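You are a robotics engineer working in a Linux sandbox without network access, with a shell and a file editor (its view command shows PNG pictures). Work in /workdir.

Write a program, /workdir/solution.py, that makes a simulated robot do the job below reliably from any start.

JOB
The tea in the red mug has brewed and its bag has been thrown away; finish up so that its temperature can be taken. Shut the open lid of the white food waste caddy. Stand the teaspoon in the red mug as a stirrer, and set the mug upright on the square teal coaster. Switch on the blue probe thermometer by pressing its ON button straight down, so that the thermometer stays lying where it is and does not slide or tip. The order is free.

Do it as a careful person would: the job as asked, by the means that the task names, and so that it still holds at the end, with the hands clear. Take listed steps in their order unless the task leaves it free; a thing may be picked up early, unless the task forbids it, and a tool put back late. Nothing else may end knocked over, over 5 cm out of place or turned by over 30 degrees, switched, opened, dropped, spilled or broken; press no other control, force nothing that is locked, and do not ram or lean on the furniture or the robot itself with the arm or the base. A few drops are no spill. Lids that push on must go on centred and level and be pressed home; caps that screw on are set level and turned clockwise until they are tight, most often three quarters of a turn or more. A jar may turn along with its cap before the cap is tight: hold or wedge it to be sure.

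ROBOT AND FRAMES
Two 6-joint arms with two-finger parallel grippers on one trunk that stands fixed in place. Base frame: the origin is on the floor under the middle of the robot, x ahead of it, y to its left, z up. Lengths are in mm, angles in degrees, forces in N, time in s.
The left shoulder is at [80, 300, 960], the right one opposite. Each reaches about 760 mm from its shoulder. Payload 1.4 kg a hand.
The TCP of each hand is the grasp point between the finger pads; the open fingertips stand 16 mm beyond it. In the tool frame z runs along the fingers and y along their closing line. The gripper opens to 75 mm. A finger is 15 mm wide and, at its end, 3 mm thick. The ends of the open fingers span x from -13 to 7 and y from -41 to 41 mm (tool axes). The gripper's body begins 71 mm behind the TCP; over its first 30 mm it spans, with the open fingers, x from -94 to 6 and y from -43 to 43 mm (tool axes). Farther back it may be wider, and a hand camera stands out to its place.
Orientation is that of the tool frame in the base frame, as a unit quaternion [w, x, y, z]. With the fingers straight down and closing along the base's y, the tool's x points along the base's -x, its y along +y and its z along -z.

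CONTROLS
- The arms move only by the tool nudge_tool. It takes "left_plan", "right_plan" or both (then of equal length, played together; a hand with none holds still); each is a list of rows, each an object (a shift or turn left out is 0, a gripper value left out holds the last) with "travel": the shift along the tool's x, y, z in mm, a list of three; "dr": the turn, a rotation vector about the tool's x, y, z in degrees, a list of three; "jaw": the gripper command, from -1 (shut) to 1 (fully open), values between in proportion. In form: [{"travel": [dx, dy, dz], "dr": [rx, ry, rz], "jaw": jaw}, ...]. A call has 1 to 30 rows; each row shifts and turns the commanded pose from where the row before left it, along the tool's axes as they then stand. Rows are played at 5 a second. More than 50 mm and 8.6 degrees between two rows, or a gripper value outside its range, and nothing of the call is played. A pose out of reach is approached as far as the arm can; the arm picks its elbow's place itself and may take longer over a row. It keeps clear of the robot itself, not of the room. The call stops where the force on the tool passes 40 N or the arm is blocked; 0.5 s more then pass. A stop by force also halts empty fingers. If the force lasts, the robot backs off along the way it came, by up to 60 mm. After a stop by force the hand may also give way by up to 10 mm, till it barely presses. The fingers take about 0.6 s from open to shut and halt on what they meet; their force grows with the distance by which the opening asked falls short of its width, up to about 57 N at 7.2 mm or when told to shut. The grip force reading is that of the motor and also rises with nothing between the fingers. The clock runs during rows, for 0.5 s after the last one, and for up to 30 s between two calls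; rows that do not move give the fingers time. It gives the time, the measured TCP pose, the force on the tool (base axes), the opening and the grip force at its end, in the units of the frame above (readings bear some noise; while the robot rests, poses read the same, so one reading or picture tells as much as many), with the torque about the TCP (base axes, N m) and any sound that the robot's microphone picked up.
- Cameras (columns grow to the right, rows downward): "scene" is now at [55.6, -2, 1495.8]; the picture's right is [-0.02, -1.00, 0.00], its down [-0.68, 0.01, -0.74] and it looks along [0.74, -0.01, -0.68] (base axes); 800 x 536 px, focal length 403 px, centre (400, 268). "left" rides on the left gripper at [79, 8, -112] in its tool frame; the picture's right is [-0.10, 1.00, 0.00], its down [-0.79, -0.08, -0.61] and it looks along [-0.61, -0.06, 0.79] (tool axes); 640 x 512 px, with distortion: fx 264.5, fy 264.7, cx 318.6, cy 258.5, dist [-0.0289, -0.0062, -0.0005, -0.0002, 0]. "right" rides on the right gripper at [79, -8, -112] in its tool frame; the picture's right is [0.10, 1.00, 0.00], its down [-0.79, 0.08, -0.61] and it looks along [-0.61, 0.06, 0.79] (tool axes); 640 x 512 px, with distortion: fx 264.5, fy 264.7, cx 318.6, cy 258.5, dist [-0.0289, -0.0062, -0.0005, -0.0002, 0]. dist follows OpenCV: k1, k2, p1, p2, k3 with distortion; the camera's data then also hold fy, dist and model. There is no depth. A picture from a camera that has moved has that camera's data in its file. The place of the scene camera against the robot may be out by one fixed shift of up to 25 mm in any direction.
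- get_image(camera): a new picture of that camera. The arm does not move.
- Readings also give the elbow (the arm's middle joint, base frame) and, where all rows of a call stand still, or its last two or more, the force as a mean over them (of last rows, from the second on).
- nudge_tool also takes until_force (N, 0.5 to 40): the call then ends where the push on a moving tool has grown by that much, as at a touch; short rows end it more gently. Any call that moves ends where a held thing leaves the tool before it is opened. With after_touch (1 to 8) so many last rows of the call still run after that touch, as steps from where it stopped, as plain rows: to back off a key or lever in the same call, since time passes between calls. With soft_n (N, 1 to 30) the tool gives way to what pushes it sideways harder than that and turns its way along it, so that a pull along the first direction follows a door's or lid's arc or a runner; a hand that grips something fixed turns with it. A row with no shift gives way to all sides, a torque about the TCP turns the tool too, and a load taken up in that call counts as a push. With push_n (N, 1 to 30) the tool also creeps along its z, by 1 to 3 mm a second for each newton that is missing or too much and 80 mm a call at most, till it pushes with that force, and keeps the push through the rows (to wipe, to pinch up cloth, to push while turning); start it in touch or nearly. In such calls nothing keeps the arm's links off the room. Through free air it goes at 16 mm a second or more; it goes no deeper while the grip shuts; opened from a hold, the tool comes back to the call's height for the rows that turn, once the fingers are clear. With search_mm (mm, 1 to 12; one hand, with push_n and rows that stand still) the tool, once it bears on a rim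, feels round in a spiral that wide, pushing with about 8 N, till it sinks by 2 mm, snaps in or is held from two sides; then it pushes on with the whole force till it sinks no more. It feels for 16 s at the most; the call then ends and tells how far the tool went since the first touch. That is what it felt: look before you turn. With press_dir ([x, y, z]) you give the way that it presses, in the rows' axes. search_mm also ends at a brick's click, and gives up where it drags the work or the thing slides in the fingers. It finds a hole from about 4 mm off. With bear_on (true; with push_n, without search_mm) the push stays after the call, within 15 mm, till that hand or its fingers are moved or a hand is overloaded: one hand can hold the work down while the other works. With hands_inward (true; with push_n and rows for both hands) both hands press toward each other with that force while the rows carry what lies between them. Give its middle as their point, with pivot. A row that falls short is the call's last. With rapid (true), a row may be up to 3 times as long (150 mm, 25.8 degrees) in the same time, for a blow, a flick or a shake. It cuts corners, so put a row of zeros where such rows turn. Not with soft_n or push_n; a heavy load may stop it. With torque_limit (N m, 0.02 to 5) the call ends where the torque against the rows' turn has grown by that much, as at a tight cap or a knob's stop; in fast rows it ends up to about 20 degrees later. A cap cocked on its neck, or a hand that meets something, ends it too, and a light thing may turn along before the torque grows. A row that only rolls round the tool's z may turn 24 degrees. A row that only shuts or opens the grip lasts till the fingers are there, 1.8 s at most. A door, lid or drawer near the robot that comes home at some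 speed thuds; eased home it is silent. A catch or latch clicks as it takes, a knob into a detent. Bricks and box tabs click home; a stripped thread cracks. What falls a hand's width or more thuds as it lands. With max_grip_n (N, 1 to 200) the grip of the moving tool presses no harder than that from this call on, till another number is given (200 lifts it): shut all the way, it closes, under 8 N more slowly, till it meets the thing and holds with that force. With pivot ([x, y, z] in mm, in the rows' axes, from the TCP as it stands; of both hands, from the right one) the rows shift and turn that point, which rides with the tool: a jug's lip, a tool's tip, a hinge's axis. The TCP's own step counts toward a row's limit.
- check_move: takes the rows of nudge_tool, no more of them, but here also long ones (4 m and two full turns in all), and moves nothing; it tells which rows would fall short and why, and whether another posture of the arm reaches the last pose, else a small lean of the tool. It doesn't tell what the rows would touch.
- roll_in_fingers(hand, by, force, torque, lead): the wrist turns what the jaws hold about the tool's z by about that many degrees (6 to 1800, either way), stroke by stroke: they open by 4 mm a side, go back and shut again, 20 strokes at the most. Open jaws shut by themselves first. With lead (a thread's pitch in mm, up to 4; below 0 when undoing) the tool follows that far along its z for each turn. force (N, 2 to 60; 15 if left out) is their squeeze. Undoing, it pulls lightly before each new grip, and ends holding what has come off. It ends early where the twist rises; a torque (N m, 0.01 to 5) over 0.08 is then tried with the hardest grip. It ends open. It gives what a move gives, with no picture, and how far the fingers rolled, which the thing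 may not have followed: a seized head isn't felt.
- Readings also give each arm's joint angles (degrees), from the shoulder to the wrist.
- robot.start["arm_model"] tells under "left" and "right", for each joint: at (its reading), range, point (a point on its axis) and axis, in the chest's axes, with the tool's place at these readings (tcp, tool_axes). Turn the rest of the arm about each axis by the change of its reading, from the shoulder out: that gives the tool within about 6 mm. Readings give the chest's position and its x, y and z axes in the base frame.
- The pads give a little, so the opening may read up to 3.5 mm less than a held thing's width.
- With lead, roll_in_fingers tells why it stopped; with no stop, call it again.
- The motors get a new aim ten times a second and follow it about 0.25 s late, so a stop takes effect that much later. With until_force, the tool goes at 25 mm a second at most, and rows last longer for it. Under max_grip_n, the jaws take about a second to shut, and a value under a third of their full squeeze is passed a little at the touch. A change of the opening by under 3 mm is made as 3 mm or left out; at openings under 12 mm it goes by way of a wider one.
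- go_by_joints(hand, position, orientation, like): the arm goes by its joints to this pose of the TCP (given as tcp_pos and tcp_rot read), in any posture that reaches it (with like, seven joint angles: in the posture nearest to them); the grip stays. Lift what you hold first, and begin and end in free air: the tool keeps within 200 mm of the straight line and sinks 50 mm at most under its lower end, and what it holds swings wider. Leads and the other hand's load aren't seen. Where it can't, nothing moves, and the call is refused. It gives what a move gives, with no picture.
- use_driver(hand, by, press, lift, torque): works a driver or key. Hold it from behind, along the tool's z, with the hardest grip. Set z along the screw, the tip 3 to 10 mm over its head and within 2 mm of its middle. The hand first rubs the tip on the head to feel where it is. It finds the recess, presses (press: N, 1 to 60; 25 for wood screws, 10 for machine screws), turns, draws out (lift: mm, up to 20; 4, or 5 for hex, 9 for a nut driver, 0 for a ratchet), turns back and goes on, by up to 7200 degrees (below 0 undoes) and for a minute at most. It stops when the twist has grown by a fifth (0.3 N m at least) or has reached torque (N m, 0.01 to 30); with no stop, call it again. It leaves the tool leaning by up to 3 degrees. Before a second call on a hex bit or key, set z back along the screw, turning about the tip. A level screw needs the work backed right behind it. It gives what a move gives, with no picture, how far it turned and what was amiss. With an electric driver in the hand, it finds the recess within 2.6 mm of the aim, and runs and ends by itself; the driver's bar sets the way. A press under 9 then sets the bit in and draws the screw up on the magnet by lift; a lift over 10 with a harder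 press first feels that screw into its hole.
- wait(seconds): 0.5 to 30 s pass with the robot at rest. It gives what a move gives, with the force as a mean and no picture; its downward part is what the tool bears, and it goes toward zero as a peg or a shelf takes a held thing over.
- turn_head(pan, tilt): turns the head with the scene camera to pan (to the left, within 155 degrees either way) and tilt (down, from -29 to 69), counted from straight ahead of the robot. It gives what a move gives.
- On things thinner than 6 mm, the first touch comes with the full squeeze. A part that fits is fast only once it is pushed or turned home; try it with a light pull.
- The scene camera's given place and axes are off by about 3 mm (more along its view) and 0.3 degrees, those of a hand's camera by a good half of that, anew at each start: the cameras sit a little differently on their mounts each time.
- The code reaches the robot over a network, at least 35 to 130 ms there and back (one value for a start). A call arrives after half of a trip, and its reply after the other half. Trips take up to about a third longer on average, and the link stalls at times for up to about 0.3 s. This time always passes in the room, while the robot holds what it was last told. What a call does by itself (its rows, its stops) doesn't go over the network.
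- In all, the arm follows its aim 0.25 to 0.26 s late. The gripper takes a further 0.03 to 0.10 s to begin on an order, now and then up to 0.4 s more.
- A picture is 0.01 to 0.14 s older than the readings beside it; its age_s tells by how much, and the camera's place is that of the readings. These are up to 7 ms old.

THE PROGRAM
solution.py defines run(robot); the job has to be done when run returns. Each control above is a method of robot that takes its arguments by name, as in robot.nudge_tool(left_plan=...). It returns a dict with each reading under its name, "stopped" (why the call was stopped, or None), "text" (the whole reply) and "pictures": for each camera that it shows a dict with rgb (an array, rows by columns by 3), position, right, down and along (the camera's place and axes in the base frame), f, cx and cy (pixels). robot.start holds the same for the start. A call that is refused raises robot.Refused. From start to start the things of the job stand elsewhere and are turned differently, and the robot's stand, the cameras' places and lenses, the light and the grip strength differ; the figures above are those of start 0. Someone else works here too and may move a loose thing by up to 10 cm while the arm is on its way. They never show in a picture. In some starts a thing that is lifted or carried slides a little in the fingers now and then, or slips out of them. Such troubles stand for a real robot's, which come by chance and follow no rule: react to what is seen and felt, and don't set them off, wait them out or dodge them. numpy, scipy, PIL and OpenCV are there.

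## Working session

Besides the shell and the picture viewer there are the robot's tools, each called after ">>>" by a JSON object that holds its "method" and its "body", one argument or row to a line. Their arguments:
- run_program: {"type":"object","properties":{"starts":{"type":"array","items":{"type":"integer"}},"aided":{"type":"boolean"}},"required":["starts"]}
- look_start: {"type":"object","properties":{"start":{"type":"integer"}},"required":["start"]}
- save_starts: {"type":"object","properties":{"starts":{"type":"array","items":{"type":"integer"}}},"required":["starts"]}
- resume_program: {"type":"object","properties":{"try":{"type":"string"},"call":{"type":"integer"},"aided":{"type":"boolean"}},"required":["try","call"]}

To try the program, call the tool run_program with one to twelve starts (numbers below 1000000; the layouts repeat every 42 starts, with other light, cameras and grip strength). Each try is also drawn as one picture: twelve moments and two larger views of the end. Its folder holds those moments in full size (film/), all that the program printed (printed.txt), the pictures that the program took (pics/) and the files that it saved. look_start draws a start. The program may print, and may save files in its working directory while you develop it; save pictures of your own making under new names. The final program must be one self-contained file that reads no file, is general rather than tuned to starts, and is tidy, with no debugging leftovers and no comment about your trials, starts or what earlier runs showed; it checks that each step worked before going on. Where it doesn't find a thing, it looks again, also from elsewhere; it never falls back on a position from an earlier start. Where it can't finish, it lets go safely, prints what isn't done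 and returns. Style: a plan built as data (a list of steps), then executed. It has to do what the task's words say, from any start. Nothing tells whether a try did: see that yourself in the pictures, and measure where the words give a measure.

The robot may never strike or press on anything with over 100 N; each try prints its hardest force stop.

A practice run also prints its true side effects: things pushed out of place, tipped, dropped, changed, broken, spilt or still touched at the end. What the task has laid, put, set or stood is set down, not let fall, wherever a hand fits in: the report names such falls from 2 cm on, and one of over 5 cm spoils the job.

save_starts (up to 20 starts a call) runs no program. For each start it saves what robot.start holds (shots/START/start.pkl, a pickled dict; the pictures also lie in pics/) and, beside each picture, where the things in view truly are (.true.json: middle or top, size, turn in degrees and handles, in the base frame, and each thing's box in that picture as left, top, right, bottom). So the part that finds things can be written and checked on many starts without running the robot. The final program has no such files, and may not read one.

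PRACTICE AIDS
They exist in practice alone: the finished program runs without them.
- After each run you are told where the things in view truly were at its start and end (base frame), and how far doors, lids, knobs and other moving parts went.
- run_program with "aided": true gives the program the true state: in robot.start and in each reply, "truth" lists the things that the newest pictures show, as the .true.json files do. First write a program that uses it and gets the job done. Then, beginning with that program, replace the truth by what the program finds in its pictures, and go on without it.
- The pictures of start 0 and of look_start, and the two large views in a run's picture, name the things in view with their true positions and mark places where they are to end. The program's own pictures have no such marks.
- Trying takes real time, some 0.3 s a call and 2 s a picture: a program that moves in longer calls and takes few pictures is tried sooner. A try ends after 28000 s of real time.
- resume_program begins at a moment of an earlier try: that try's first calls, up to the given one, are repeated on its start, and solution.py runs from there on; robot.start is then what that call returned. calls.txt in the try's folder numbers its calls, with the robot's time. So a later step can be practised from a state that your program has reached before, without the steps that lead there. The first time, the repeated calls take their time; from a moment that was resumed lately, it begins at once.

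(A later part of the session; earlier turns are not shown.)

```bash
cd /workdir && cat src/70_kitchen.py src/80_handling.py
```

```text
# ---------------------------------------------------------------- keeping track of the things

# From how far, and how steeply from above, a hand's camera sees each thing best.
VANTAGES = {"mug": (260, 58), "caddy": (360, 25), "coaster": (230, 55), "thermometer": (220, 65), "spoon": (210, 70)}
# Poses of the left tool (x, y, z, heading, pitch, roll) that overlook the worktop from its front edge.
LOOKOUTS = [(400, 270, 1080, -15, 45, 0), (400, 270, 1080, -25, 55, 45), (400, 270, 1080, -5, 35, -45),
            (380, 160, 1100, -30, 30, 0), (380, 160, 1100, -20, 50, -40), (380, 160, 1100, -35, 40, 40)]
PARKED = (260, 440, 1060, 35, 20, 0)
RAISED = (300, 300, 1030, 0, 15, 0)


def posture(hand, x, y, z, heading, pitch, roll):
    """A pose given for the left tool, mirrored for the right."""
    return Pose(vectors(x, y * hand.sign, z), aimed(heading * hand.sign, pitch, roll * hand.sign))


def apart(one, other):
    return norm((one.pos - other.pos)[..., :2])


class Kitchen(Space):
    """The robot with what it knows of the work, which it keeps up by looking."""

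    def __init__(self, robot):
        super().__init__()
        self.robot, self.hands = robot, [Hand(robot, "left"), Hand(robot, "right")]
        self.hands[0].other, self.hands[1].other = self.hands[::-1]
        self.scene_shift, self.lookouts, self.doubted = np.zeros(3), {}, {name: [] for name in self.things}
        self.lid_angle, self.spoon_found, self.stirred, self.switched_on = LID_OPEN, False, False, False
        self.witness, self.glimpsed, self.fumbled, self.setbacks, self.shortfall = {}, {}, [], 0, 0

    def expect_stirrer(self, stirred):
        """Notes whether the spoon should be standing in the mug, where its handle then needs room."""
        self.stirred = stirred
        self.things["mug"].blocks = make_mug().blocks + [STIRRER_ROOM] * stirred
        if stirred:
            self.things["spoon"].pose = None

    def park(self, but=None):
        for hand in self.hands:
            if hand is not but and norm(hand.pose().pos - posture(hand, *PARKED).pos) > 50:
                self.travel(hand, posture(hand, *PARKED))

    def reach(self, hand, pose):
        self.park(but=hand)
        self.travel(hand, pose)

    def scene(self):
        """A picture from the head, with its place corrected and the arms masked."""
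        view = View(self.robot.get_image(camera="scene")["pictures"]["scene"])
        view.pose += self.scene_shift
        for hand in self.hands:
            for middle, radius in zip(*hand.balls(hand.here, hand.opening)):
                view.hide(middle + 1.1 * radius * unit(box([-1] * 3, [1] * 3)), margin=3)
        return view

    def others(self, name):
        return self.known(but=[name, "lid"] if name == "caddy" else [name])

    def spot(self, view, name, turns=None, least=LEAST_SUPPORT):
        """A thing's pose in a picture, or None. It is sought first where it was."""
        thing, others, fits = self.things[name], self.others(name), []
        if thing.pose is not None:
            near = refine(view, thing, others, turns or HUNTS[name][0], 20)
            if near.support > LEAST_SUPPORT + 0.14:
                return near.pose
            fits.append(Fix(near.pose, near.support + 0.08))
        caddy = self.things["caddy"].pose
        for pose, support in hunt(view, thing, others):
            on_drainer = name == "spoon" and caddy is not None and pose.pos[1] > caddy.pos[1] + 150
            if pose.pos[0] > self.front + 4 and not on_drainer:
                fits.append(Fix(pose, support - 0.25 * any(apart(pose, place) < 25 for place in self.doubted[name])))
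        fix = best_fit(fits)
        return fix.pose if fix.support > least else None

    def grounded(self, name, pose, way):
        """A thing's pose, shifted along a way until it rests on what it stands on."""
        coaster = self.things["coaster"].pose
        raised = name == "mug" and coaster is not None and apart(pose, coaster) < 45
        x, y, z = pose.pos - way * (pose.pos[2] - WORKTOP - COASTER_HEIGHT * raised) / way[2]
        return lying(x, y, pose.yaw, z)

    def note(self, name, pose, view, hand=None):
        """Keeps a thing's pose. What it floats or sinks by is an error of the hand's height or of the depth."""
        self.things[name].pose = self.grounded(name, pose, UP if hand else pose.pos - view.pose.pos)
        self.witness[name] = hand
        if hand:
            hand.offset = hand.offset + pose.pos - self.things[name].pose.pos
        if name == "caddy":
            self.things["lid"].pose = self.things[name].pose @ lid_pose(self.lid_angle)

    def glance(self, view, names):
        """Notes those things that a picture shows at a new place; gives the names of those it doesn't show."""
        missing = []
        for name in names:
            known, pose = self.things[name].pose, self.spot(view, name)
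            if pose is None:
                missing.append(name)
                continue
            seen = self.grounded(name, pose, pose.pos - view.pose.pos)
            steady = name in self.glimpsed and apart(seen, self.glimpsed[name]) < 9
            if known is None or apart(seen, known) > (26 if steady else 12):
                self.note(name, pose, view)
            self.glimpsed[name] = seen
        return missing

    def views(self):
        """Pictures of the worktop from one place after another."""
        self.park()
        yield self.scene()
        for hand, lookout in ((hand, lookout) for lookout in LOOKOUTS[3:] for hand in self.hands):
            self.reach(hand, posture(hand, *lookout))
            yield hand.look()

    def overview(self, *needed):
        """Looks where the things stand, from elsewhere too until the needed ones are found."""
        names = [name for name in VANTAGES if name in needed or name != "spoon" or not self.stirred]
        for view in self.views():
            names = [name for name in self.glance(view, names) if name in needed]
            if not names:
                return
        self.doubted.update({name: [] for name in names})
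        raise Trouble(f"cannot find the {' and the '.join(names)}")

    def inspect(self, name, avoid=()):
        """Measures a thing from near by, away from the places to avoid; gives the picture."""
        tried = list(avoid)
        for _ in range(3):
            before = self.things[name].pose
            points = np.vstack([self.things[part].corners() for part in {name, "lid" if name == "caddy" else name}])
            hand, tool = self.vantage(self.hands, points, *VANTAGES[name], avoid=tried)
            self.reach(hand, tool)
            view = hand.look()
            pose = self.spot(view, name)
            if pose is None:
                tried.append(view.pose.pos)
                self.overview(name)
                continue
            self.note(name, pose, view, hand)
            view.pose = hand.pose() @ hand.mount
            if apart(pose, before) < 30:
                return view
        self.doubted[name].append(before)
        raise Trouble(f"cannot get a close view of the {name}")

    def find_handle(self, view):
        """Looks at the mug from more sides until it is clear where its handle points."""
        mug, yaws, places, scores = self.things["mug"], np.arange(0, 360, 4), [], 0
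        while True:
            places.append(view.pose.pos)
            scores = scores + handle_scores(view, mug, self.others("mug"), yaws)
            yaw = yaws[scores.argmax()]
            if len(places) == 3 or scores.max() > scores[np.abs(wrap(yaws - yaw)) > 20].max() + 8:
                break
            view = self.inspect("mug", avoid=places)
        mug.pose = Pose(mug.pose.pos, turn(2, yaw))

    def track(self, hand, name):
        """Corrects a thing's pose from where the hand stands, and makes sure that it has stayed."""
        view, before = hand.look(), self.things[name].pose
        pose = self.spot(view, name, (-6, 0, 6), 0.8 - 0.03 * self.setbacks if name == "spoon" else LEAST_SUPPORT)
        if pose is None or apart(pose, before) > 26 or abs(wrap(pose.yaw - before.yaw)) > 20:
            raise Trouble(f"the {name} is not where it was")
        self.note(name, Pose(pose.pos, before.rot) if name == "mug" else pose, view, hand)

    def confirm(self, hand, name):
        """Has a hand measure a thing for itself, as the two arms' measures differ a little."""
        if self.witness[name] is not hand:
            self.reach(*self.vantage([hand], self.things[name].corners(), *VANTAGES[name]))
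            self.track(hand, name)

    def calibrate(self, hand):
        """Measures an arm's zero errors by the room's plumb and level edges."""
        hand.go(posture(hand, *RAISED), step=30)
        sightings, views = [], []
        for lookout in LOOKOUTS:
            hand.go(posture(hand, *lookout), step=30)
            view = hand.look()
            views.append((hand.here, view))
            twist, support = room_turn(view)
            if support > 8:
                sightings.append((hand.here, from_vector(twist) @ hand.pose().rot))
            if len(sightings) >= 3 and hand.calibrate(sightings)[2] < 0.7:
                self.lookouts[hand] = views
                break
        hand.go(posture(hand, *PARKED), step=30)

    def align(self, scene):
        """Fits a shift for each camera so that all agree on where the things stand."""
        views = [(2, scene)]
        for camera, hand in enumerate(self.hands):
            for angles, view in self.lookouts[hand]:
                view.pose = hand.pose(angles) @ hand.mount
                views.append((camera, view))
        things, sightings = self.known(but=["lid", "spoon"]), []
        for camera, view in views:
            for index, thing in enumerate(things):
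                fix = refine(view, thing, self.others(thing.name), HUNTS[thing.name][0], 36)
                sight = fix.pose.pos - view.pose.pos
                if fix.support > LEAST_SUPPORT + 0.1:
                    weight = (np.eye(3) - 0.8 * np.outer(unit(sight), unit(sight))) / (0.004 * norm(sight))
                    sightings.append((camera, index, fix.pose.pos, weight))
        if not sightings:
            raise Trouble("the cameras see nothing to agree on")
        camera, index, seen, weight = (np.array(part) for part in zip(*sightings))

        def misses(x):
            shifts, places = x[:9].reshape(3, 3), vectors(*x[9:].reshape(2, -1), WORKTOP)
            return np.r_[apply(weight, seen + shifts[camera] - places[index]).ravel(), (shifts.T / [6, 6, 15]).ravel()]

        first = np.r_[np.zeros(9), np.array([thing.pose.pos[:2] for thing in things]).T.ravel()]
        shifts = least_squares(misses, first, loss="soft_l1").x[:9].reshape(3, 3)
        for hand, shift in zip(self.hands, shifts):
            hand.offset = hand.offset - shift
        self.scene_shift = self.scene_shift + shifts[2]


# ---------------------------------------------------------------- picking and placing

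# The tool's pose and its way out are in the thing's axes. A grasp that doesn't lift only slides the thing along.
Grasp = namedtuple("Grasp", "tool way_out opening cost lifts")
# How a thing is handled: the force that bears it, the press on the worktop while the fingers shut,
# its height in carrying, and how far it may shift and turn in the fingers.
Handling = namedtuple("Handling", "grasps weight press height play")
# The entry leads from the place to where the thing comes in from. A final move ends at a goal.
Move = namedtuple("Move", "hand grasp place entry final")


def mug_handling():
    """The mug is pinched by its wall, from over the rim, or along the upper bar of its handle."""
    grasps = []
    for pitch, short in ((30, 0), (40, 0), (50, 0), (58, 0), (66, 0), (66, 1), (73, 1)):
        slope = np.tan(np.radians(pitch))
        depth = min((35 - 5 * short) / slope, 28)
        past, aside = (-4, 29) if short else (min(depth * slope / 2, 10), 34)
        for heading, side in zip(*grid(range(0, 360, 15), (-90, 90))):
            rot, ahead = aimed(heading, pitch), along(heading)
            tip = aside * along(heading + side) + past * ahead + (MUG_HEIGHT - depth) * UP
            if abs(wrap(heading + side)) > 45:
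                grasps.append(Grasp(Pose(tip - fingertip(rot), rot), (depth + 24) * UP - 24 * ahead, 32 + 4 * short,
                                    ((pitch - 45) / 20) ** 2 + 3 * short, pitch < 60))
    for pitch, height in ((52, 66), (59, 68), (66, 71), (72, 72)):
        rot = aimed(180, pitch)
        grasps.append(Grasp(Pose(vectors(45, 0, height) - 16 * rot[:, 2], rot), -50 * rot[:, 2], 40,
                            2 + abs(pitch - 66) / 14, True))
    return Handling(grasps, MUG_WEIGHT, 0.0, 18, [6, 6, 5, 4, 4, 10])


def spoon_handling():
    """The spoon is pinched by the edges of its handle; only its raised neck allows the fingers a cant."""
    grasps = []
    for spot, cant in [(-46, 0), (-30, 0), (-8, 0)] + [(6, cant) for cant in (-32, -22, -12, 12, 22, 32)]:
        for heading, pitch in zip(*grid((0, 180), (-35, -28, -20, -10, 0, 10, 20, 30, 40))):
            rot = turn(0, cant) @ aimed(heading, pitch)
            grasps.append(Grasp(Pose(vectors(spot, 0, 0) - fingertip(rot), rot), -32 * rot[:, 2], 30 - abs(cant) / 4,
                                (pitch / 35) ** 2 + (cant / 11) ** 2, True))
    return Handling(grasps, 0.0, 2.5, 28, [6, 1, 4, 2, 6, 2])


def resting_places(kitchen, thing, count=1400):
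    """A sample of poses on the free middle of the worktop, where a thing can be put down for a new grip."""
    depth, across, yaw = kitchen.dice.random((3, count))
    places = lying(kitchen.front + 35 + 250 * depth ** 1.6, 420 * across - 210, 360 * yaw)
    inside = (places.carry(thing.balls[:, :3])[..., 0] - thing.balls[:, 3]).min(axis=1) > kitchen.front + 22
    inside &= places.pos[:, 1] < kitchen.things["caddy"].pose.pos[1] + 90
    return places.pick(inside & (kitchen.room_for(thing, places) > 28))


def grasp_costs(kitchen, thing, grasps, places, entries, spare=0):
    """The cost of each hand's grasps (columns) at each place (rows); an entry is where the thing comes in from."""
    places = Pose(places.pos[:, None], places.rot[:, None])
    tools = places @ joined([grasp.tool for grasp in grasps])
    ways_out = apply(places.rot, [grasp.way_out for grasp in grasps])
    ways_in = entries[:, None] * np.array([[grasp.lifts] for grasp in grasps])
    options = dict(spare=spare, opening=grasps[0].opening, touching=["worktop"], but=[thing.name])
    return np.hstack([sum(kitchen.strain(hand, tools + shift, **options) for shift in (0, ways_out, ways_in))
                      + [grasp.cost for grasp in grasps] for hand in kitchen.hands])


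def choices(kitchen, thing, handling, goals, entries, drawbacks):
    """Places to take a thing to: the goals, then ever more resting places that lead on to one in two moves at most.

    With them come their entries, the cost of the whole way for each grasp, and whether they are the goals."""
    grasps, lift = handling.grasps, handling.height * UP
    lifts = np.tile([grasp.lifts for grasp in grasps], 2)
    here = grasp_costs(kitchen, thing, grasps, joined([thing.pose]), lift[None])[0]
    here += [5 * kitchen.fumbled.count((hand, *grasp.tool.pos)) for hand in kitchen.hands for grasp in grasps]
    here += kitchen.setbacks * kitchen.dice.random(len(here))
    there = np.where(lifts, grasp_costs(kitchen, thing, grasps, goals, entries) + np.c_[drawbacks], np.inf)
    yield goals, entries, here + there, True
    rests, between = goals.pick([]), there[:0]
    for spare in (8, 8, 8, 4, 0):
        more = resting_places(kitchen, thing)
        rests = joined([rests, more])
        between = np.vstack([between, grasp_costs(kitchen, thing, grasps, more, 0 * more.pos + lift, spare)])
        onward, left = np.where(lifts, between, np.inf), np.full(len(between), np.inf)
        for _ in range(2):
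            by_grasp = np.vstack([there, onward + left[:, None]]).min(axis=0)
            left = (onward + by_grasp).min(axis=1) + 8
        distance = apart(rests, thing.pose)[:, None] / np.where(lifts, 200, 30)
        yield rests, 0 * rests.pos + lift, here + between + left[:, None] + distance, False


def first_move(kitchen, thing, handling, goals, entries, drawbacks=0.0):
    """The first of up to three moves that get a thing to one of the goals."""
    count, lift = len(handling.grasps), handling.height * UP
    for places, entries, totals, final in choices(kitchen, thing, handling, goals, entries, drawbacks):
        for row, column in zip(*np.unravel_index(np.argsort(totals, axis=None)[:40], totals.shape)):
            hand, grasp, place = kitchen.hands[column // count], handling.grasps[column % count], places.pick(row)
            entry, start = entries[row] * grasp.lifts, thing.pose + lift * grasp.lifts
            if np.isfinite(totals[row, column]) and (place.tilt > 40 or kitchen.level_way(
                    hand, (thing, grasp.tool.undone()), start, place + entry, grasp.lifts) is not None):
                return Move(hand, grasp, place, entry, final)
    raise Trouble(f"no grasp takes the {thing.name} where it has to go")


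def check_hold(hand, handling):
    """Makes sure that the thing is still in the fingers, and measures how it sits there."""
    thing, hold = hand.load
    thing.pose = hand.pose() @ hold
    if hand.opening < 2.5:
        hand.slipped = True
        raise Trouble(f"the {thing.name} slipped out of the fingers")
    view = hand.look()
    if contour(view, thing).share < 0.5:
        return

    def fit(swing, slide, reaches=(20, 14, 9, 6, 3, 2)):
        guess = thing.at(hand.pose() @ Pose(vectors(slide, 0, 0), turn(1, swing)) @ hold)
        return snap(view, guess, [], handling.play, reaches, Pose(hand.pose().pos, guess.pose.rot))

    def merit(fix):
        slide = thing.pose.undone() @ fix.pose
        return fix.support - (norm(slide.pos) + norm(to_vector(slide.rot))) / 130

    fix = max(fit(0, 0, (6, 4, 3, 2)), *map(fit, *grid((0, -12, 12, -24, 24), (0, -10, 10))), key=merit)
    if fix.support > LEAST_SUPPORT:
        thing.pose = fix.pose
        hand.load = thing, hand.pose().undone() @ fix.pose


def allow_for_slide(hand, grasp, places):
    """Makes up for the thing's turn in the fingers only so far as the arm then still reaches the places."""
    thing, hold = hand.load
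    slide = to_vector(grasp.tool.rot @ hold.rot)
    holds = [Pose(hold.pos, grasp.tool.rot.T @ from_vector(share * slide)) for share in (1, 0.75, 0.5, 0.25, 0)]
    hand.load = thing, max(holds, key=lambda one: min(0.0, *hand.linkage.slack(hand.angles(places @ one.undone()))))


def bear(hand, handling, grasp):
    """Takes over the held thing's weight, or part of it for sliding."""
    hand.exert(handling.weight * UP * (1 if grasp.lifts else 0.45), rows=4)


def pick_up(kitchen, hand, thing, handling, grasp):
    hand.set_jaws(grasp.opening)
    hover = thing.pose @ (grasp.tool + grasp.way_out)
    kitchen.reach(hand, hover)
    hand.settle(hover, within=3)
    kitchen.track(hand, thing.name)
    tool, hand.way_out = thing.pose @ grasp.tool, apply(thing.pose.rot, grasp.way_out)
    near = tool + (0.2 if handling.press else 0.75) * hand.way_out
    hand.go(near, step=6)
    hand.settle(near)
    hand.go(tool, step=5)
    if handling.press:
        hand.exert(-handling.press * UP)
    elif hand.settle(tool, within=2, tries=3) > 7:
        raise Trouble(f"the fingers do not get around the {thing.name}")
    if not 3 < hand.set_jaws(0) < 17:
        hand.set_jaws(grasp.opening)
        kitchen.fumbled.append((hand, *grasp.tool.pos))
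        raise Trouble(f"the fingers did not get hold of the {thing.name}")
    hand.load = thing, grasp.tool.undone()
    bear(hand, handling, grasp)
    if grasp.lifts:
        hand.go(tool + handling.height * UP, step=5)
        hand.settle(tool + handling.height * UP, within=3, tries=3)
    check_hold(hand, handling)


def bring(kitchen, hand, pose, lifted):
    """Takes the held thing to a pose."""
    start = hand.pose() @ hand.load[1]
    if max(start.tilt, pose.tilt) > 40:
        return kitchen.travel(hand, pose @ hand.load[1].undone())
    for margin in (14, 10, 6):
        way = kitchen.level_way(hand, hand.load, start, pose, lifted, margin)
        if way is not None:
            return hand.follow(way)
    raise Trouble(f"no free way to carry the {hand.load[0].name}")


def set_down(hand, place, entry, grasp):
    """Lowers the held thing until it is borne, opens and backs out."""
    allow_for_slide(hand, grasp, joined([place, place + entry]))
    tool = place @ hand.load[1].undone()
    hand.go(tool + entry, step=6)
    hand.settle(tool + entry, within=2, tries=3)
    hand.go(tool + -2 * UP, step=5)
    hand.exert(np.zeros(3), rows=4)
    let_go(hand, grasp.opening, apply(place.rot, grasp.way_out) + 0.4 * entry)


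def let_go(hand, opening, way_out):
    thing, hold = hand.load
    thing.pose, hand.load, hand.slipped, hand.way_out = hand.pose() @ hold, None, False, way_out
    hand.set_jaws(opening)
    hand.leave()
    if thing.pose.tilt < 40:
        thing.pose = lying(*thing.pose.pos[:2], thing.pose.yaw)


def make_move(kitchen, thing, handling, move, target):
    """Takes a thing to its place. If something goes wrong on the way, it is put back."""
    hand, grasp, place, entry, final = move
    if final:
        planned = target.pose
        kitchen.confirm(hand, target.name)
        place += target.pose.pos - planned.pos
    origin, aimed_at, lift = thing.pose, target.pose, handling.height * UP * grasp.lifts
    try:
        pick_up(kitchen, hand, thing, handling, grasp)
        allow_for_slide(hand, grasp, joined([hand.pose() @ grasp.tool.undone(), place + entry]))
        bring(kitchen, hand, place + entry, grasp.lifts)
        check_hold(hand, handling)
        kitchen.glance(kitchen.scene(), [target.name])
        if final and target.pose is not aimed_at:
            raise Trouble(f"the {target.name} is not where it was")
    except Trouble:
        if hand.load and not hand.slipped:
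            bear(hand, handling, grasp)
            bring(kitchen, hand, origin + lift, grasp.lifts)
            set_down(hand, origin, lift, grasp)
        raise
    set_down(hand, place, entry, grasp)
```

```bash
cd /workdir && cat src/10_geom.py src/20_things.py src/30_view.py
```

```text
import copy
from collections import namedtuple

import cv2
import numpy as np
from scipy.optimize import least_squares
from scipy.spatial import ConvexHull
from scipy.spatial.transform import Rotation

UP = np.array([0.0, 0.0, 1.0])
WORKTOP = 900.0


class Trouble(Exception):
    """A step did not go as planned."""


# ---------------------------------------------------------------- geometry

def turn(axis, degrees):
    """Rotation matrices about the x (0), y (1) or z (2) axis."""
    a = np.radians(np.asarray(degrees, float))
    i, j = (axis + 1) % 3, (axis + 2) % 3
    m = np.zeros(a.shape + (3, 3))
    m[..., axis, axis] = 1
    m[..., i, i] = m[..., j, j] = np.cos(a)
    m[..., j, i] = np.sin(a)
    m[..., i, j] = -np.sin(a)
    return m


def from_vector(degrees):
    return Rotation.from_rotvec(np.radians(degrees)).as_matrix()


def to_vector(rot):
    return np.degrees(Rotation.from_matrix(rot).as_rotvec())


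def inverse(rot):
    return np.swapaxes(rot, -1, -2)


def apply(rot, vector):
    return np.einsum("...ij,...j->...i", rot, np.asarray(vector, float))


def norm(vector):
    return np.sqrt(np.einsum("...i,...i->...", vector, vector))


def unit(vector):
    return vector / np.maximum(norm(vector), 1e-9)[..., None]


def wrap(degrees):
    return (degrees + 180) % 360 - 180


def bearing(vector):
    return np.degrees(np.arctan2(vector[..., 1], vector[..., 0]))


def along(degrees):
    """The level unit vector with this bearing."""
    return turn(2, degrees)[..., 0]


def aimed(heading, pitch, roll=0.0):
    """Tool axes with the fingers swung from straight down toward a heading."""
    return turn(2, heading) @ turn(1, 180 - np.asarray(pitch, float)) @ turn(2, roll)


def grid(*axes):
    """All combinations of the given values, one flat array for each."""
    return [a.ravel() for a in np.meshgrid(*axes, indexing="ij")]


def vectors(*components):
    return np.stack(np.broadcast_arrays(*components), axis=-1).astype(float)


def box(low, high):
    return vectors(*grid(*zip(low, high)))


class Pose(namedtuple("Pose", "pos rot")):
    """A place with its axes, or an array of such."""

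    def __matmul__(self, other):
        return Pose(self.pos + apply(self.rot, other.pos), self.rot @ other.rot)

    def __add__(self, shift):
        return Pose(self.pos + shift, self.rot)

    def pick(self, index):
        return Pose(self.pos[index], self.rot[index])

    def undone(self):
        return Pose(-apply(inverse(self.rot), self.pos), inverse(self.rot))

    def carry(self, points):
        """Points given in the pose's own axes, in the base frame."""
        return self.pos[..., None, :] + np.asarray(points, float) @ inverse(self.rot)

    def local(self, points):
        return (points - self.pos) @ self.rot

    @property
    def yaw(self):
        return bearing(self.rot[..., 0])

    @property
    def tilt(self):
        return np.degrees(np.arccos(np.clip(self.rot[..., 2, 2], -1, 1)))


def lying(x, y, yaw, height=WORKTOP):
    return Pose(vectors(x, y, height, yaw)[..., :3], turn(2, yaw))


def joined(poses):
    return Pose(np.concatenate([p.pos.reshape(-1, 3) for p in poses]),
                np.concatenate([p.rot.reshape(-1, 3, 3) for p in poses]))


def eased(count):
    """Shares of a move, a row each, for it to start and end gently."""
    share = np.arange(1, int(count) + 2)[:, None] / (int(count) + 1)
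    return 0.4 * share + 0.6 * share ** 2 * (3 - 2 * share)


def straight(start, end, step):
    """The poses along a straight move; step is a row's mean length."""
    shift, twist = end.pos - start.pos, to_vector(end.rot @ start.rot.T)
    share = eased(max(norm(shift) / step, norm(twist) / min(5.5, 0.4 * step)))
    return Pose(start.pos + share * shift, from_vector(share * twist) @ start.rot)


class Linkage:
    """One arm's kinematics. Its angles are heading, shoulder, elbow, wrist pitch, yaw and roll."""

    def __init__(self, model, chest):
        joints = [i for i, (low, high) in enumerate(model["range"]) if high > low]
        point = np.array(model["point"])[joints] + chest
        axis = np.array(model["axis"])[joints]
        tool = Pose(np.array(model["tcp"]) + chest, np.array(model["tool_axes"]).T)
        wrist = point[5] + axis[5] * (axis[5] @ (point[4] - point[5]))
        self.base = np.array([point[0, 0], point[0, 1], point[1, 2]])
        self.shoulder = norm(point[1] - self.base)
        self.links = norm(np.diff([point[1], point[2], point[3], wrist], axis=0))
        self.tool = -tool.local(wrist)
        sense = np.sign([axis[0, 2], 1, 1, 1, axis[4] @ tool.rot[:, 0], axis[5] @ tool.rot[:, 2]])
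        play = np.array(model["range"])[joints] - np.array(model["at"])[joints, None]
        self.limits = np.sort(self.angles(tool)[:, None] + sense[:, None] * play)
        self.limits[2, 0] = 10.0

    def joints(self, angles):
        """The places of the shoulder, the elbow and the two wrist joints."""
        lean = np.radians(np.cumsum(angles[..., 1:4], axis=-1))
        out = along(angles[..., 0])
        places = [self.base + self.shoulder * out]
        for i, length in enumerate(self.links):
            places.append(places[-1] + length * (np.sin(lean[..., i, None]) * out + np.cos(lean[..., i, None]) * UP))
        return np.stack(places, axis=-2)

    def pose(self, angles):
        rot = (turn(2, angles[..., 0]) @ turn(1, angles[..., 1:4].sum(axis=-1))
               @ turn(0, angles[..., 4]) @ turn(2, angles[..., 5]))
        return Pose(self.joints(angles)[..., 3, :] + apply(rot, self.tool), rot)

    def angles(self, pose):
        """The angles for a pose; out of reach, the elbow's is negative."""
        wrist = pose.pos - apply(pose.rot, self.tool) - self.base
        heading = bearing(wrist)
        m = turn(2, -heading) @ pose.rot
        lean = np.arctan2(m[..., 0, 2], m[..., 2, 2])
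        lean = np.where(lean < -0.5, lean + 2 * np.pi, lean)
        upper, fore, short = self.links
        out = norm(wrist[..., :2]) - self.shoulder - short * np.sin(lean)
        up = wrist[..., 2] - short * np.cos(lean)
        cosine = (out ** 2 + up ** 2 - upper ** 2 - fore ** 2) / (2 * upper * fore)
        elbow = np.arccos(np.clip(cosine, -1, 1)) - np.sqrt(2 * np.maximum(cosine - 1, 0))
        shoulder = np.arctan2(out, up) - np.arctan2(fore * np.sin(elbow), upper + fore * np.cos(elbow))
        rest = [shoulder, elbow, lean - shoulder - elbow,
                -np.arcsin(np.clip(m[..., 1, 2], -1, 1)), np.arctan2(m[..., 1, 0], m[..., 1, 1])]
        return vectors(heading, *np.degrees(rest))

    def levers(self, angles, point):
        """Metres that a point of the tool moves for a radian of each joint, one row a joint."""
        places = self.pose(angles + 0.01 * np.eye(7, 6, -1)).carry([point])[:, 0]
        return (places[1:] - places[0]) / np.radians(10.0)

    def slack(self, angles):
        """Degrees left to the nearest joint limit; two millimetres of reach count as a degree."""
        below, bend = angles - self.limits[:, 0], np.radians(angles[..., 2])
        below[..., 2] = 33 * bend * np.abs(bend) - 1
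        return np.minimum(below, self.limits[:, 1] - angles).min(axis=-1)

    def within_limits(self, angles):
        """The nearest angles that the arm can take; a stretched arm keeps pointing the same way."""
        low, high = self.limits.T + [[0.5], [-0.5]]
        return np.clip(angles + np.maximum(low[2] - angles[..., [2]], 0) * [0, -0.5, 1, -0.5, 0, 0], low, high)


# ---------------------------------------------------------------- the things

class Part:
    """A convex piece of one colour."""

    def __init__(self, colour, *points):
        self.colour, self.points = colour, np.vstack(points)
        hull = ConvexHull(self.points)
        self.planes = np.unique(hull.equations.round(5), axis=0)
        face, corner = grid(range(len(hull.simplices)), range(3))
        other = hull.neighbors[face, corner]
        ends = np.stack([hull.simplices[face, (corner + i) % 3] for i in (1, 2)], axis=1)
        self.edges, self.sides = self.points[ends], hull.equations[np.stack([face, other], axis=1)]

    def outline(self, eye):
        """The edges that bound the piece as seen from a point."""
        facing = self.sides @ np.r_[eye, 1] > 0
        return self.edges[facing[:, 0] & ~facing[:, 1]]

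    def hit(self, eye, rays):
        """How far each ray runs before it meets the piece."""
        speed = rays @ self.planes[:, :3].T
        run = -(self.planes @ np.r_[eye, 1]) / np.where(np.abs(speed) < 1e-9, 1e-9, speed)
        enter = np.where(speed < 0, run, 0).max(axis=-1)
        return np.where(enter < np.where(speed < 0, np.inf, run).min(axis=-1), enter, np.inf)


def ring(length, width, radius, height, middle=0.0):
    """A level rectangle with rounded corners, by its half sizes."""
    angles = np.concatenate([np.linspace(a, a + 90, 7) for a in range(0, 360, 90)])
    corners = np.repeat([[1, 1, 0], [-1, 1, 0], [-1, -1, 0], [1, -1, 0]], 7, axis=0)
    return corners * [length - radius, width - radius, 0] + radius * along(angles) + [middle, 0, height]


def disc(radius, height, middle=0.0):
    return radius * along(np.arange(0, 360, 10)) + [middle, 0, height]


def tube(colour, radius, line):
    """Round bars that join points given as (x, z)."""
    ball = radius * unit(np.delete(vectors(*grid(*[(-1, 0, 1)] * 3)), 13, axis=0))
    return [Part(colour, ball + [a[0], 0, a[1]], ball + [b[0], 0, b[1]]) for a, b in zip(line, line[1:])]


def block(low, high, rounding=0.0):
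    """An obstacle: a box with rounded upright edges."""
    return (np.add(low, high) / 2, np.subtract(high, low) / 2, rounding)


class Thing:
    """Coloured parts to recognise it by, blocks to keep clear of, and balls (x, y, z, radius) that it sweeps."""

    def __init__(self, name, parts, blocks, balls=()):
        self.name, self.parts, self.blocks, self.balls = name, parts, blocks, np.array(balls, float)
        self.pose = None

    def at(self, pose):
        other = copy.copy(self)
        other.pose = pose
        return other

    def corners(self):
        points = np.vstack([part.points for part in self.parts])
        return self.pose.carry(box(points.min(axis=0), points.max(axis=0)))

    def gap(self, points):
        local, gaps = self.pose.local(points), []
        for middle, half, rounding in self.blocks:
            out = np.abs(local - middle) - half
            level = norm(np.maximum(out[..., :2] + rounding, 0)) - rounding
            gaps.append(np.hypot(np.maximum(level, 0), np.maximum(out[..., 2], 0))
                        + np.minimum(np.maximum(level, out[..., 2]), 0))
        return np.min(gaps, axis=0)


MUG_HEIGHT, MUG_FLOOR, MUG_WEIGHT = 92.0, 6.0, 4.5
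COASTER_HEIGHT, OFF_COASTER = 6.0, 24.0
SPOON_TIP = np.array([67.0, 0.0, 7.0])
BUTTON = np.array([-34.0, 0.0, 21.0])
HINGE = np.array([30.0, 0.0, 218.0])
LID_OPEN = 75.0
STIRRER_ROOM = block([-52, -52, MUG_HEIGHT], [52, 52, 140], 52)
LID_TAB, LID_TOP = np.array([-118.0, 0.0, 11.0]), np.array([-62.0, 0.0, 57.0])


def make_mug():
    """Its x points to the handle."""
    handle = tube("red", 5.5, [(39, 75), (61, 75), (72, 66), (72, 33), (61, 20), (39, 19)])
    body = [Part("red", disc(37, 0), disc(39, 4), disc(39, MUG_HEIGHT)),
            Part("white", disc(35, MUG_HEIGHT - 1), disc(35, MUG_HEIGHT + 0.1))]
    blocks = [block([-39, -39, 0], [39, 39, MUG_HEIGHT], 39), block([39, -6, 14], [78, 6, 81])]
    foot = [[x, y, 10, 11] for x, y, _ in 30 * along(range(0, 360, 30))]
    return Thing("mug", body + handle, blocks, foot + [[0, 0, 70, 40], [62, 0, 30, 16], [62, 0, 65, 16]])


def make_coaster():
    low, high = [-47.5, -47.5, 0], [47.5, 47.5, COASTER_HEIGHT]
    return Thing("coaster", [Part("teal", box([-47.5, -47.5, 5], high))], [block(low, high)])


def make_thermometer():
    """Its origin lies under the middle of the body, and its x points along the probe."""
    body = [ring(50 - inset, 16 - inset, 4 - inset / 2, z) for z, inset in ((0, 3), (3, 0), (13, 0), (16, 3))]
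    parts = [Part("blue", *body), Part("white", disc(8, 16, BUTTON[0]), disc(8, BUTTON[2], BUTTON[0]))]
    return Thing("thermometer", parts + tube("steel", 1.8, [(50, 8), (163, 8)]),
                 [block([-50, -16, 0], [50, 16, 21]), block([50, -2, 0], [165, 2, 10])])


def make_spoon():
    """Its x points from the handle to the bowl."""
    stations = [(-67, 2, 2), (-64, 4.5, 2), (-55, 6, 2), (10, 3, 8), (27, 3, 7)]
    handle = [[x, side * half, z - under] for x, half, z in stations for side in (-1, 1) for under in (0, 1.5)]
    bowl = disc(1, 0) * [21.5, 14, 0] + [45.5, 0, 7]
    parts = [Part("steel", handle[:16]), Part("steel", handle[12:]), Part("steel", bowl, [[45, 0, 0]])]
    balls = [[-60, 0, 4, 8], [-30, 0, 4, 7], [-5, 0, 6, 7], [20, 0, 6, 8], [50, 0, 5, 17]]
    return Thing("spoon", parts, [block([-67, -6, 0], [25, 6, 9]), block([24, -14, 0], [67, 14, 9], 12)], balls)


def make_caddy():
    """Its x points to the back."""
    parts = [Part("white", ring(50, 74, 16, 0), ring(63, 89, 25, 176)),
             Part("green", ring(64, 91, 26, 176), ring(67, 93, 26, 215)),
             Part("inside", ring(64, 90, 24, 214), ring(64, 90, 24, 215.1)),
             Part("covered", box([25, -95, 214], [68, 95, 218]))]
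    return Thing("caddy", parts, [block([-58, -83, 0], [58, 83, 100], 18), block([-67, -93, 100], [67, 93, 218], 18)])


def make_lid():
    """Its origin lies on the hinge, and its tab points along -x."""
    parts = [Part("grey", ring(66, 93, 30, 0, -30), ring(62, 94, 30, 29, -30), ring(59, 76, 27, 56, -30)),
             Part("white", ring(57, 63, 10, 49, -36), ring(53, 60, 10, 60, -36)),
             Part("grey", box([-118, -27, 0], [-95, 27, 11])),
             Part("shade", ring(66, 93, 30, -0.1, -30), ring(66, 93, 30, 0.1, -30)),
             Part("shade", box([-118, -27, -0.1], [-95, 27, 0.1]))]
    return Thing("lid", parts, [block([-96, -94, 0], [36, 94, 60], 20), block([-118, -27, 0], [-95, 27, 11])])


def lid_pose(angle):
    """The lid's axes in the caddy's, when it stands open by the angle."""
    return Pose(HINGE, turn(1, angle))


def make_room(front, caddy):
    """The worktop with its front edge, and the wall, the cupboard and the trunk around the work."""
    home = Pose(np.zeros(3), np.eye(3))
    walls = [block([front + 600, -2000, 0], [3000, 2000, 3000]),
             block([front + 300, -2000, 0], [3000, caddy.pose.pos[1] - 650, 3000]),
             block([front + 280, -2000, 1360], [3000, 2000, 3000]),
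             block([-200, -160, 0], [150, 160, 1600])]
    return [Thing("worktop", [], [block([front, -2000, 0], [3000, 2000, WORKTOP])]).at(home),
            Thing("walls", [], walls).at(home)]


# ---------------------------------------------------------------- pictures

def without_cast(rgb):
    """The picture with its pale colours made grey on the whole."""
    pixels = rgb[::4, ::4].reshape(-1, 3)
    high, low = pixels.max(axis=1), pixels.min(axis=1)
    pale = pixels[(low > 0.78 * high) & (low > 40) & (high < 240)]
    return rgb * np.median(pale.mean(axis=1, keepdims=True) / pale, axis=0) if len(pale) > 100 else rgb


class View:
    """A picture with its camera."""

    def __init__(self, picture):
        self.rgb = np.ascontiguousarray(picture["rgb"])
        axes = np.stack([picture["right"], picture["down"], picture["along"]], axis=1)
        self.pose = Pose(np.array(picture["position"], float), Rotation.from_matrix(axes).as_matrix())
        self.focal = np.array([picture["f"], picture.get("fy", picture["f"])])
        self.centre = np.array([picture["cx"], picture["cy"]]) - 0.5
        self.radial = np.array(picture.get("dist", np.zeros(5)))[:2]
        self.clear = np.ones(self.rgb.shape[:2], np.uint8)
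        self.smooth = cv2.GaussianBlur(without_cast(self.rgb.astype(np.float32)), (0, 0), 0.6)

    def stretch(self, xy):
        r2 = np.minimum((xy ** 2).sum(-1, keepdims=True), 3.0)
        return 1 + self.radial[0] * r2 + self.radial[1] * r2 ** 2

    def project(self, points):
        local = self.pose.local(points)
        xy = local[..., :2] / np.maximum(local[..., 2:], 1e-3)
        return self.centre + self.focal * xy * self.stretch(xy)

    def rays(self, pixels):
        xy = seen = (np.asarray(pixels, float) - self.centre) / self.focal
        for _ in range(6):
            xy = seen / self.stretch(xy)
        return vectors(xy[..., 0], xy[..., 1], 1) @ self.pose.rot.T

    def on_level(self, pixels, height):
        """Where the pixels' rays meet a level plane."""
        rays = self.rays(pixels)
        return self.pose.pos + rays * (height - self.pose.pos[2]) / np.minimum(rays[..., 2:], -1e-3)

    def colours(self, pixels):
        return sample(self.smooth, pixels)

    def shows(self, pixels):
        """Whether pixels lie in the picture and are not covered by the robot."""
        return sample(self.clear, pixels) > 0

    def hide(self, points, margin=0):
        """Marks the convex hull of points as covered."""
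        ahead = points[self.pose.local(points)[:, 2] > 5]
        if len(ahead) > 2:
            hull = cv2.convexHull(np.clip(self.project(ahead), -4000, 4000).astype(np.int32))
            cv2.fillConvexPoly(self.clear, hull, 0)
            cv2.polylines(self.clear, [hull], True, 0, 2 * margin + 1)

    def masked(self, hulls, margin=0):
        """A copy in which more is covered."""
        other = copy.copy(self)
        other.clear = self.clear.copy()
        for points in hulls:
            other.hide(points, margin)
        return other


def sample(image, pixels):
    """The image's values at an array of pixels; zero outside."""
    shape = pixels.shape[:-1] + image.shape[2:]
    if not pixels.size:
        return np.zeros(shape)
    places = np.clip(pixels, -9, 9000).astype(np.float32).reshape(-1, pixels.shape[-2], 2)
    return cv2.remap(image, places, None, cv2.INTER_LINEAR).reshape(shape)


def edge_planes(view):
    """Normals of the planes through the camera and the picture's straight edges, with weights."""
    grey = cv2.cvtColor(view.rgb, cv2.COLOR_RGB2GRAY)
    grey = (255 * (grey / 255.0) ** 0.6).astype(np.uint8)
    found = cv2.createLineSegmentDetector().detect(grey)[0]
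    ends = np.zeros((0, 2, 2)) if found is None else found.reshape(-1, 2, 2)
    length = norm(ends[:, 0] - ends[:, 1])
    keep = (length > 18) & view.shows(ends).all(axis=1) & view.shows(ends.mean(axis=1))
    rays = view.rays(ends[keep])
    return unit(np.cross(rays[:, 0], rays[:, 1])), np.minimum(length[keep], 80) / 40


def off_square(normals):
    """Degrees by which each edge misses the nearest of the room's three directions."""
    return np.degrees(np.abs(normals).min(axis=-1))


def room_turn(view):
    """The small turn that makes the picture's edges plumb, level and square, and its support."""
    normals, weight = edge_planes(view)
    if len(normals) < 12:
        return np.zeros(3), 0.0
    trials = vectors(*grid(*[np.arange(-9, 9.1, 1.5)] * 3))
    misses = off_square(normals @ inverse(from_vector(trials)))
    best = trials[np.argmax(np.exp(-(misses / 1.2) ** 2) @ weight)]
    for scale in (0.8, 0.3):
        best = least_squares(lambda v: off_square(normals @ from_vector(v).T) * weight, best,
                             loss="arctan", f_scale=scale).x
    return best, weight[off_square(normals @ from_vector(best).T) < 0.6].sum()
```

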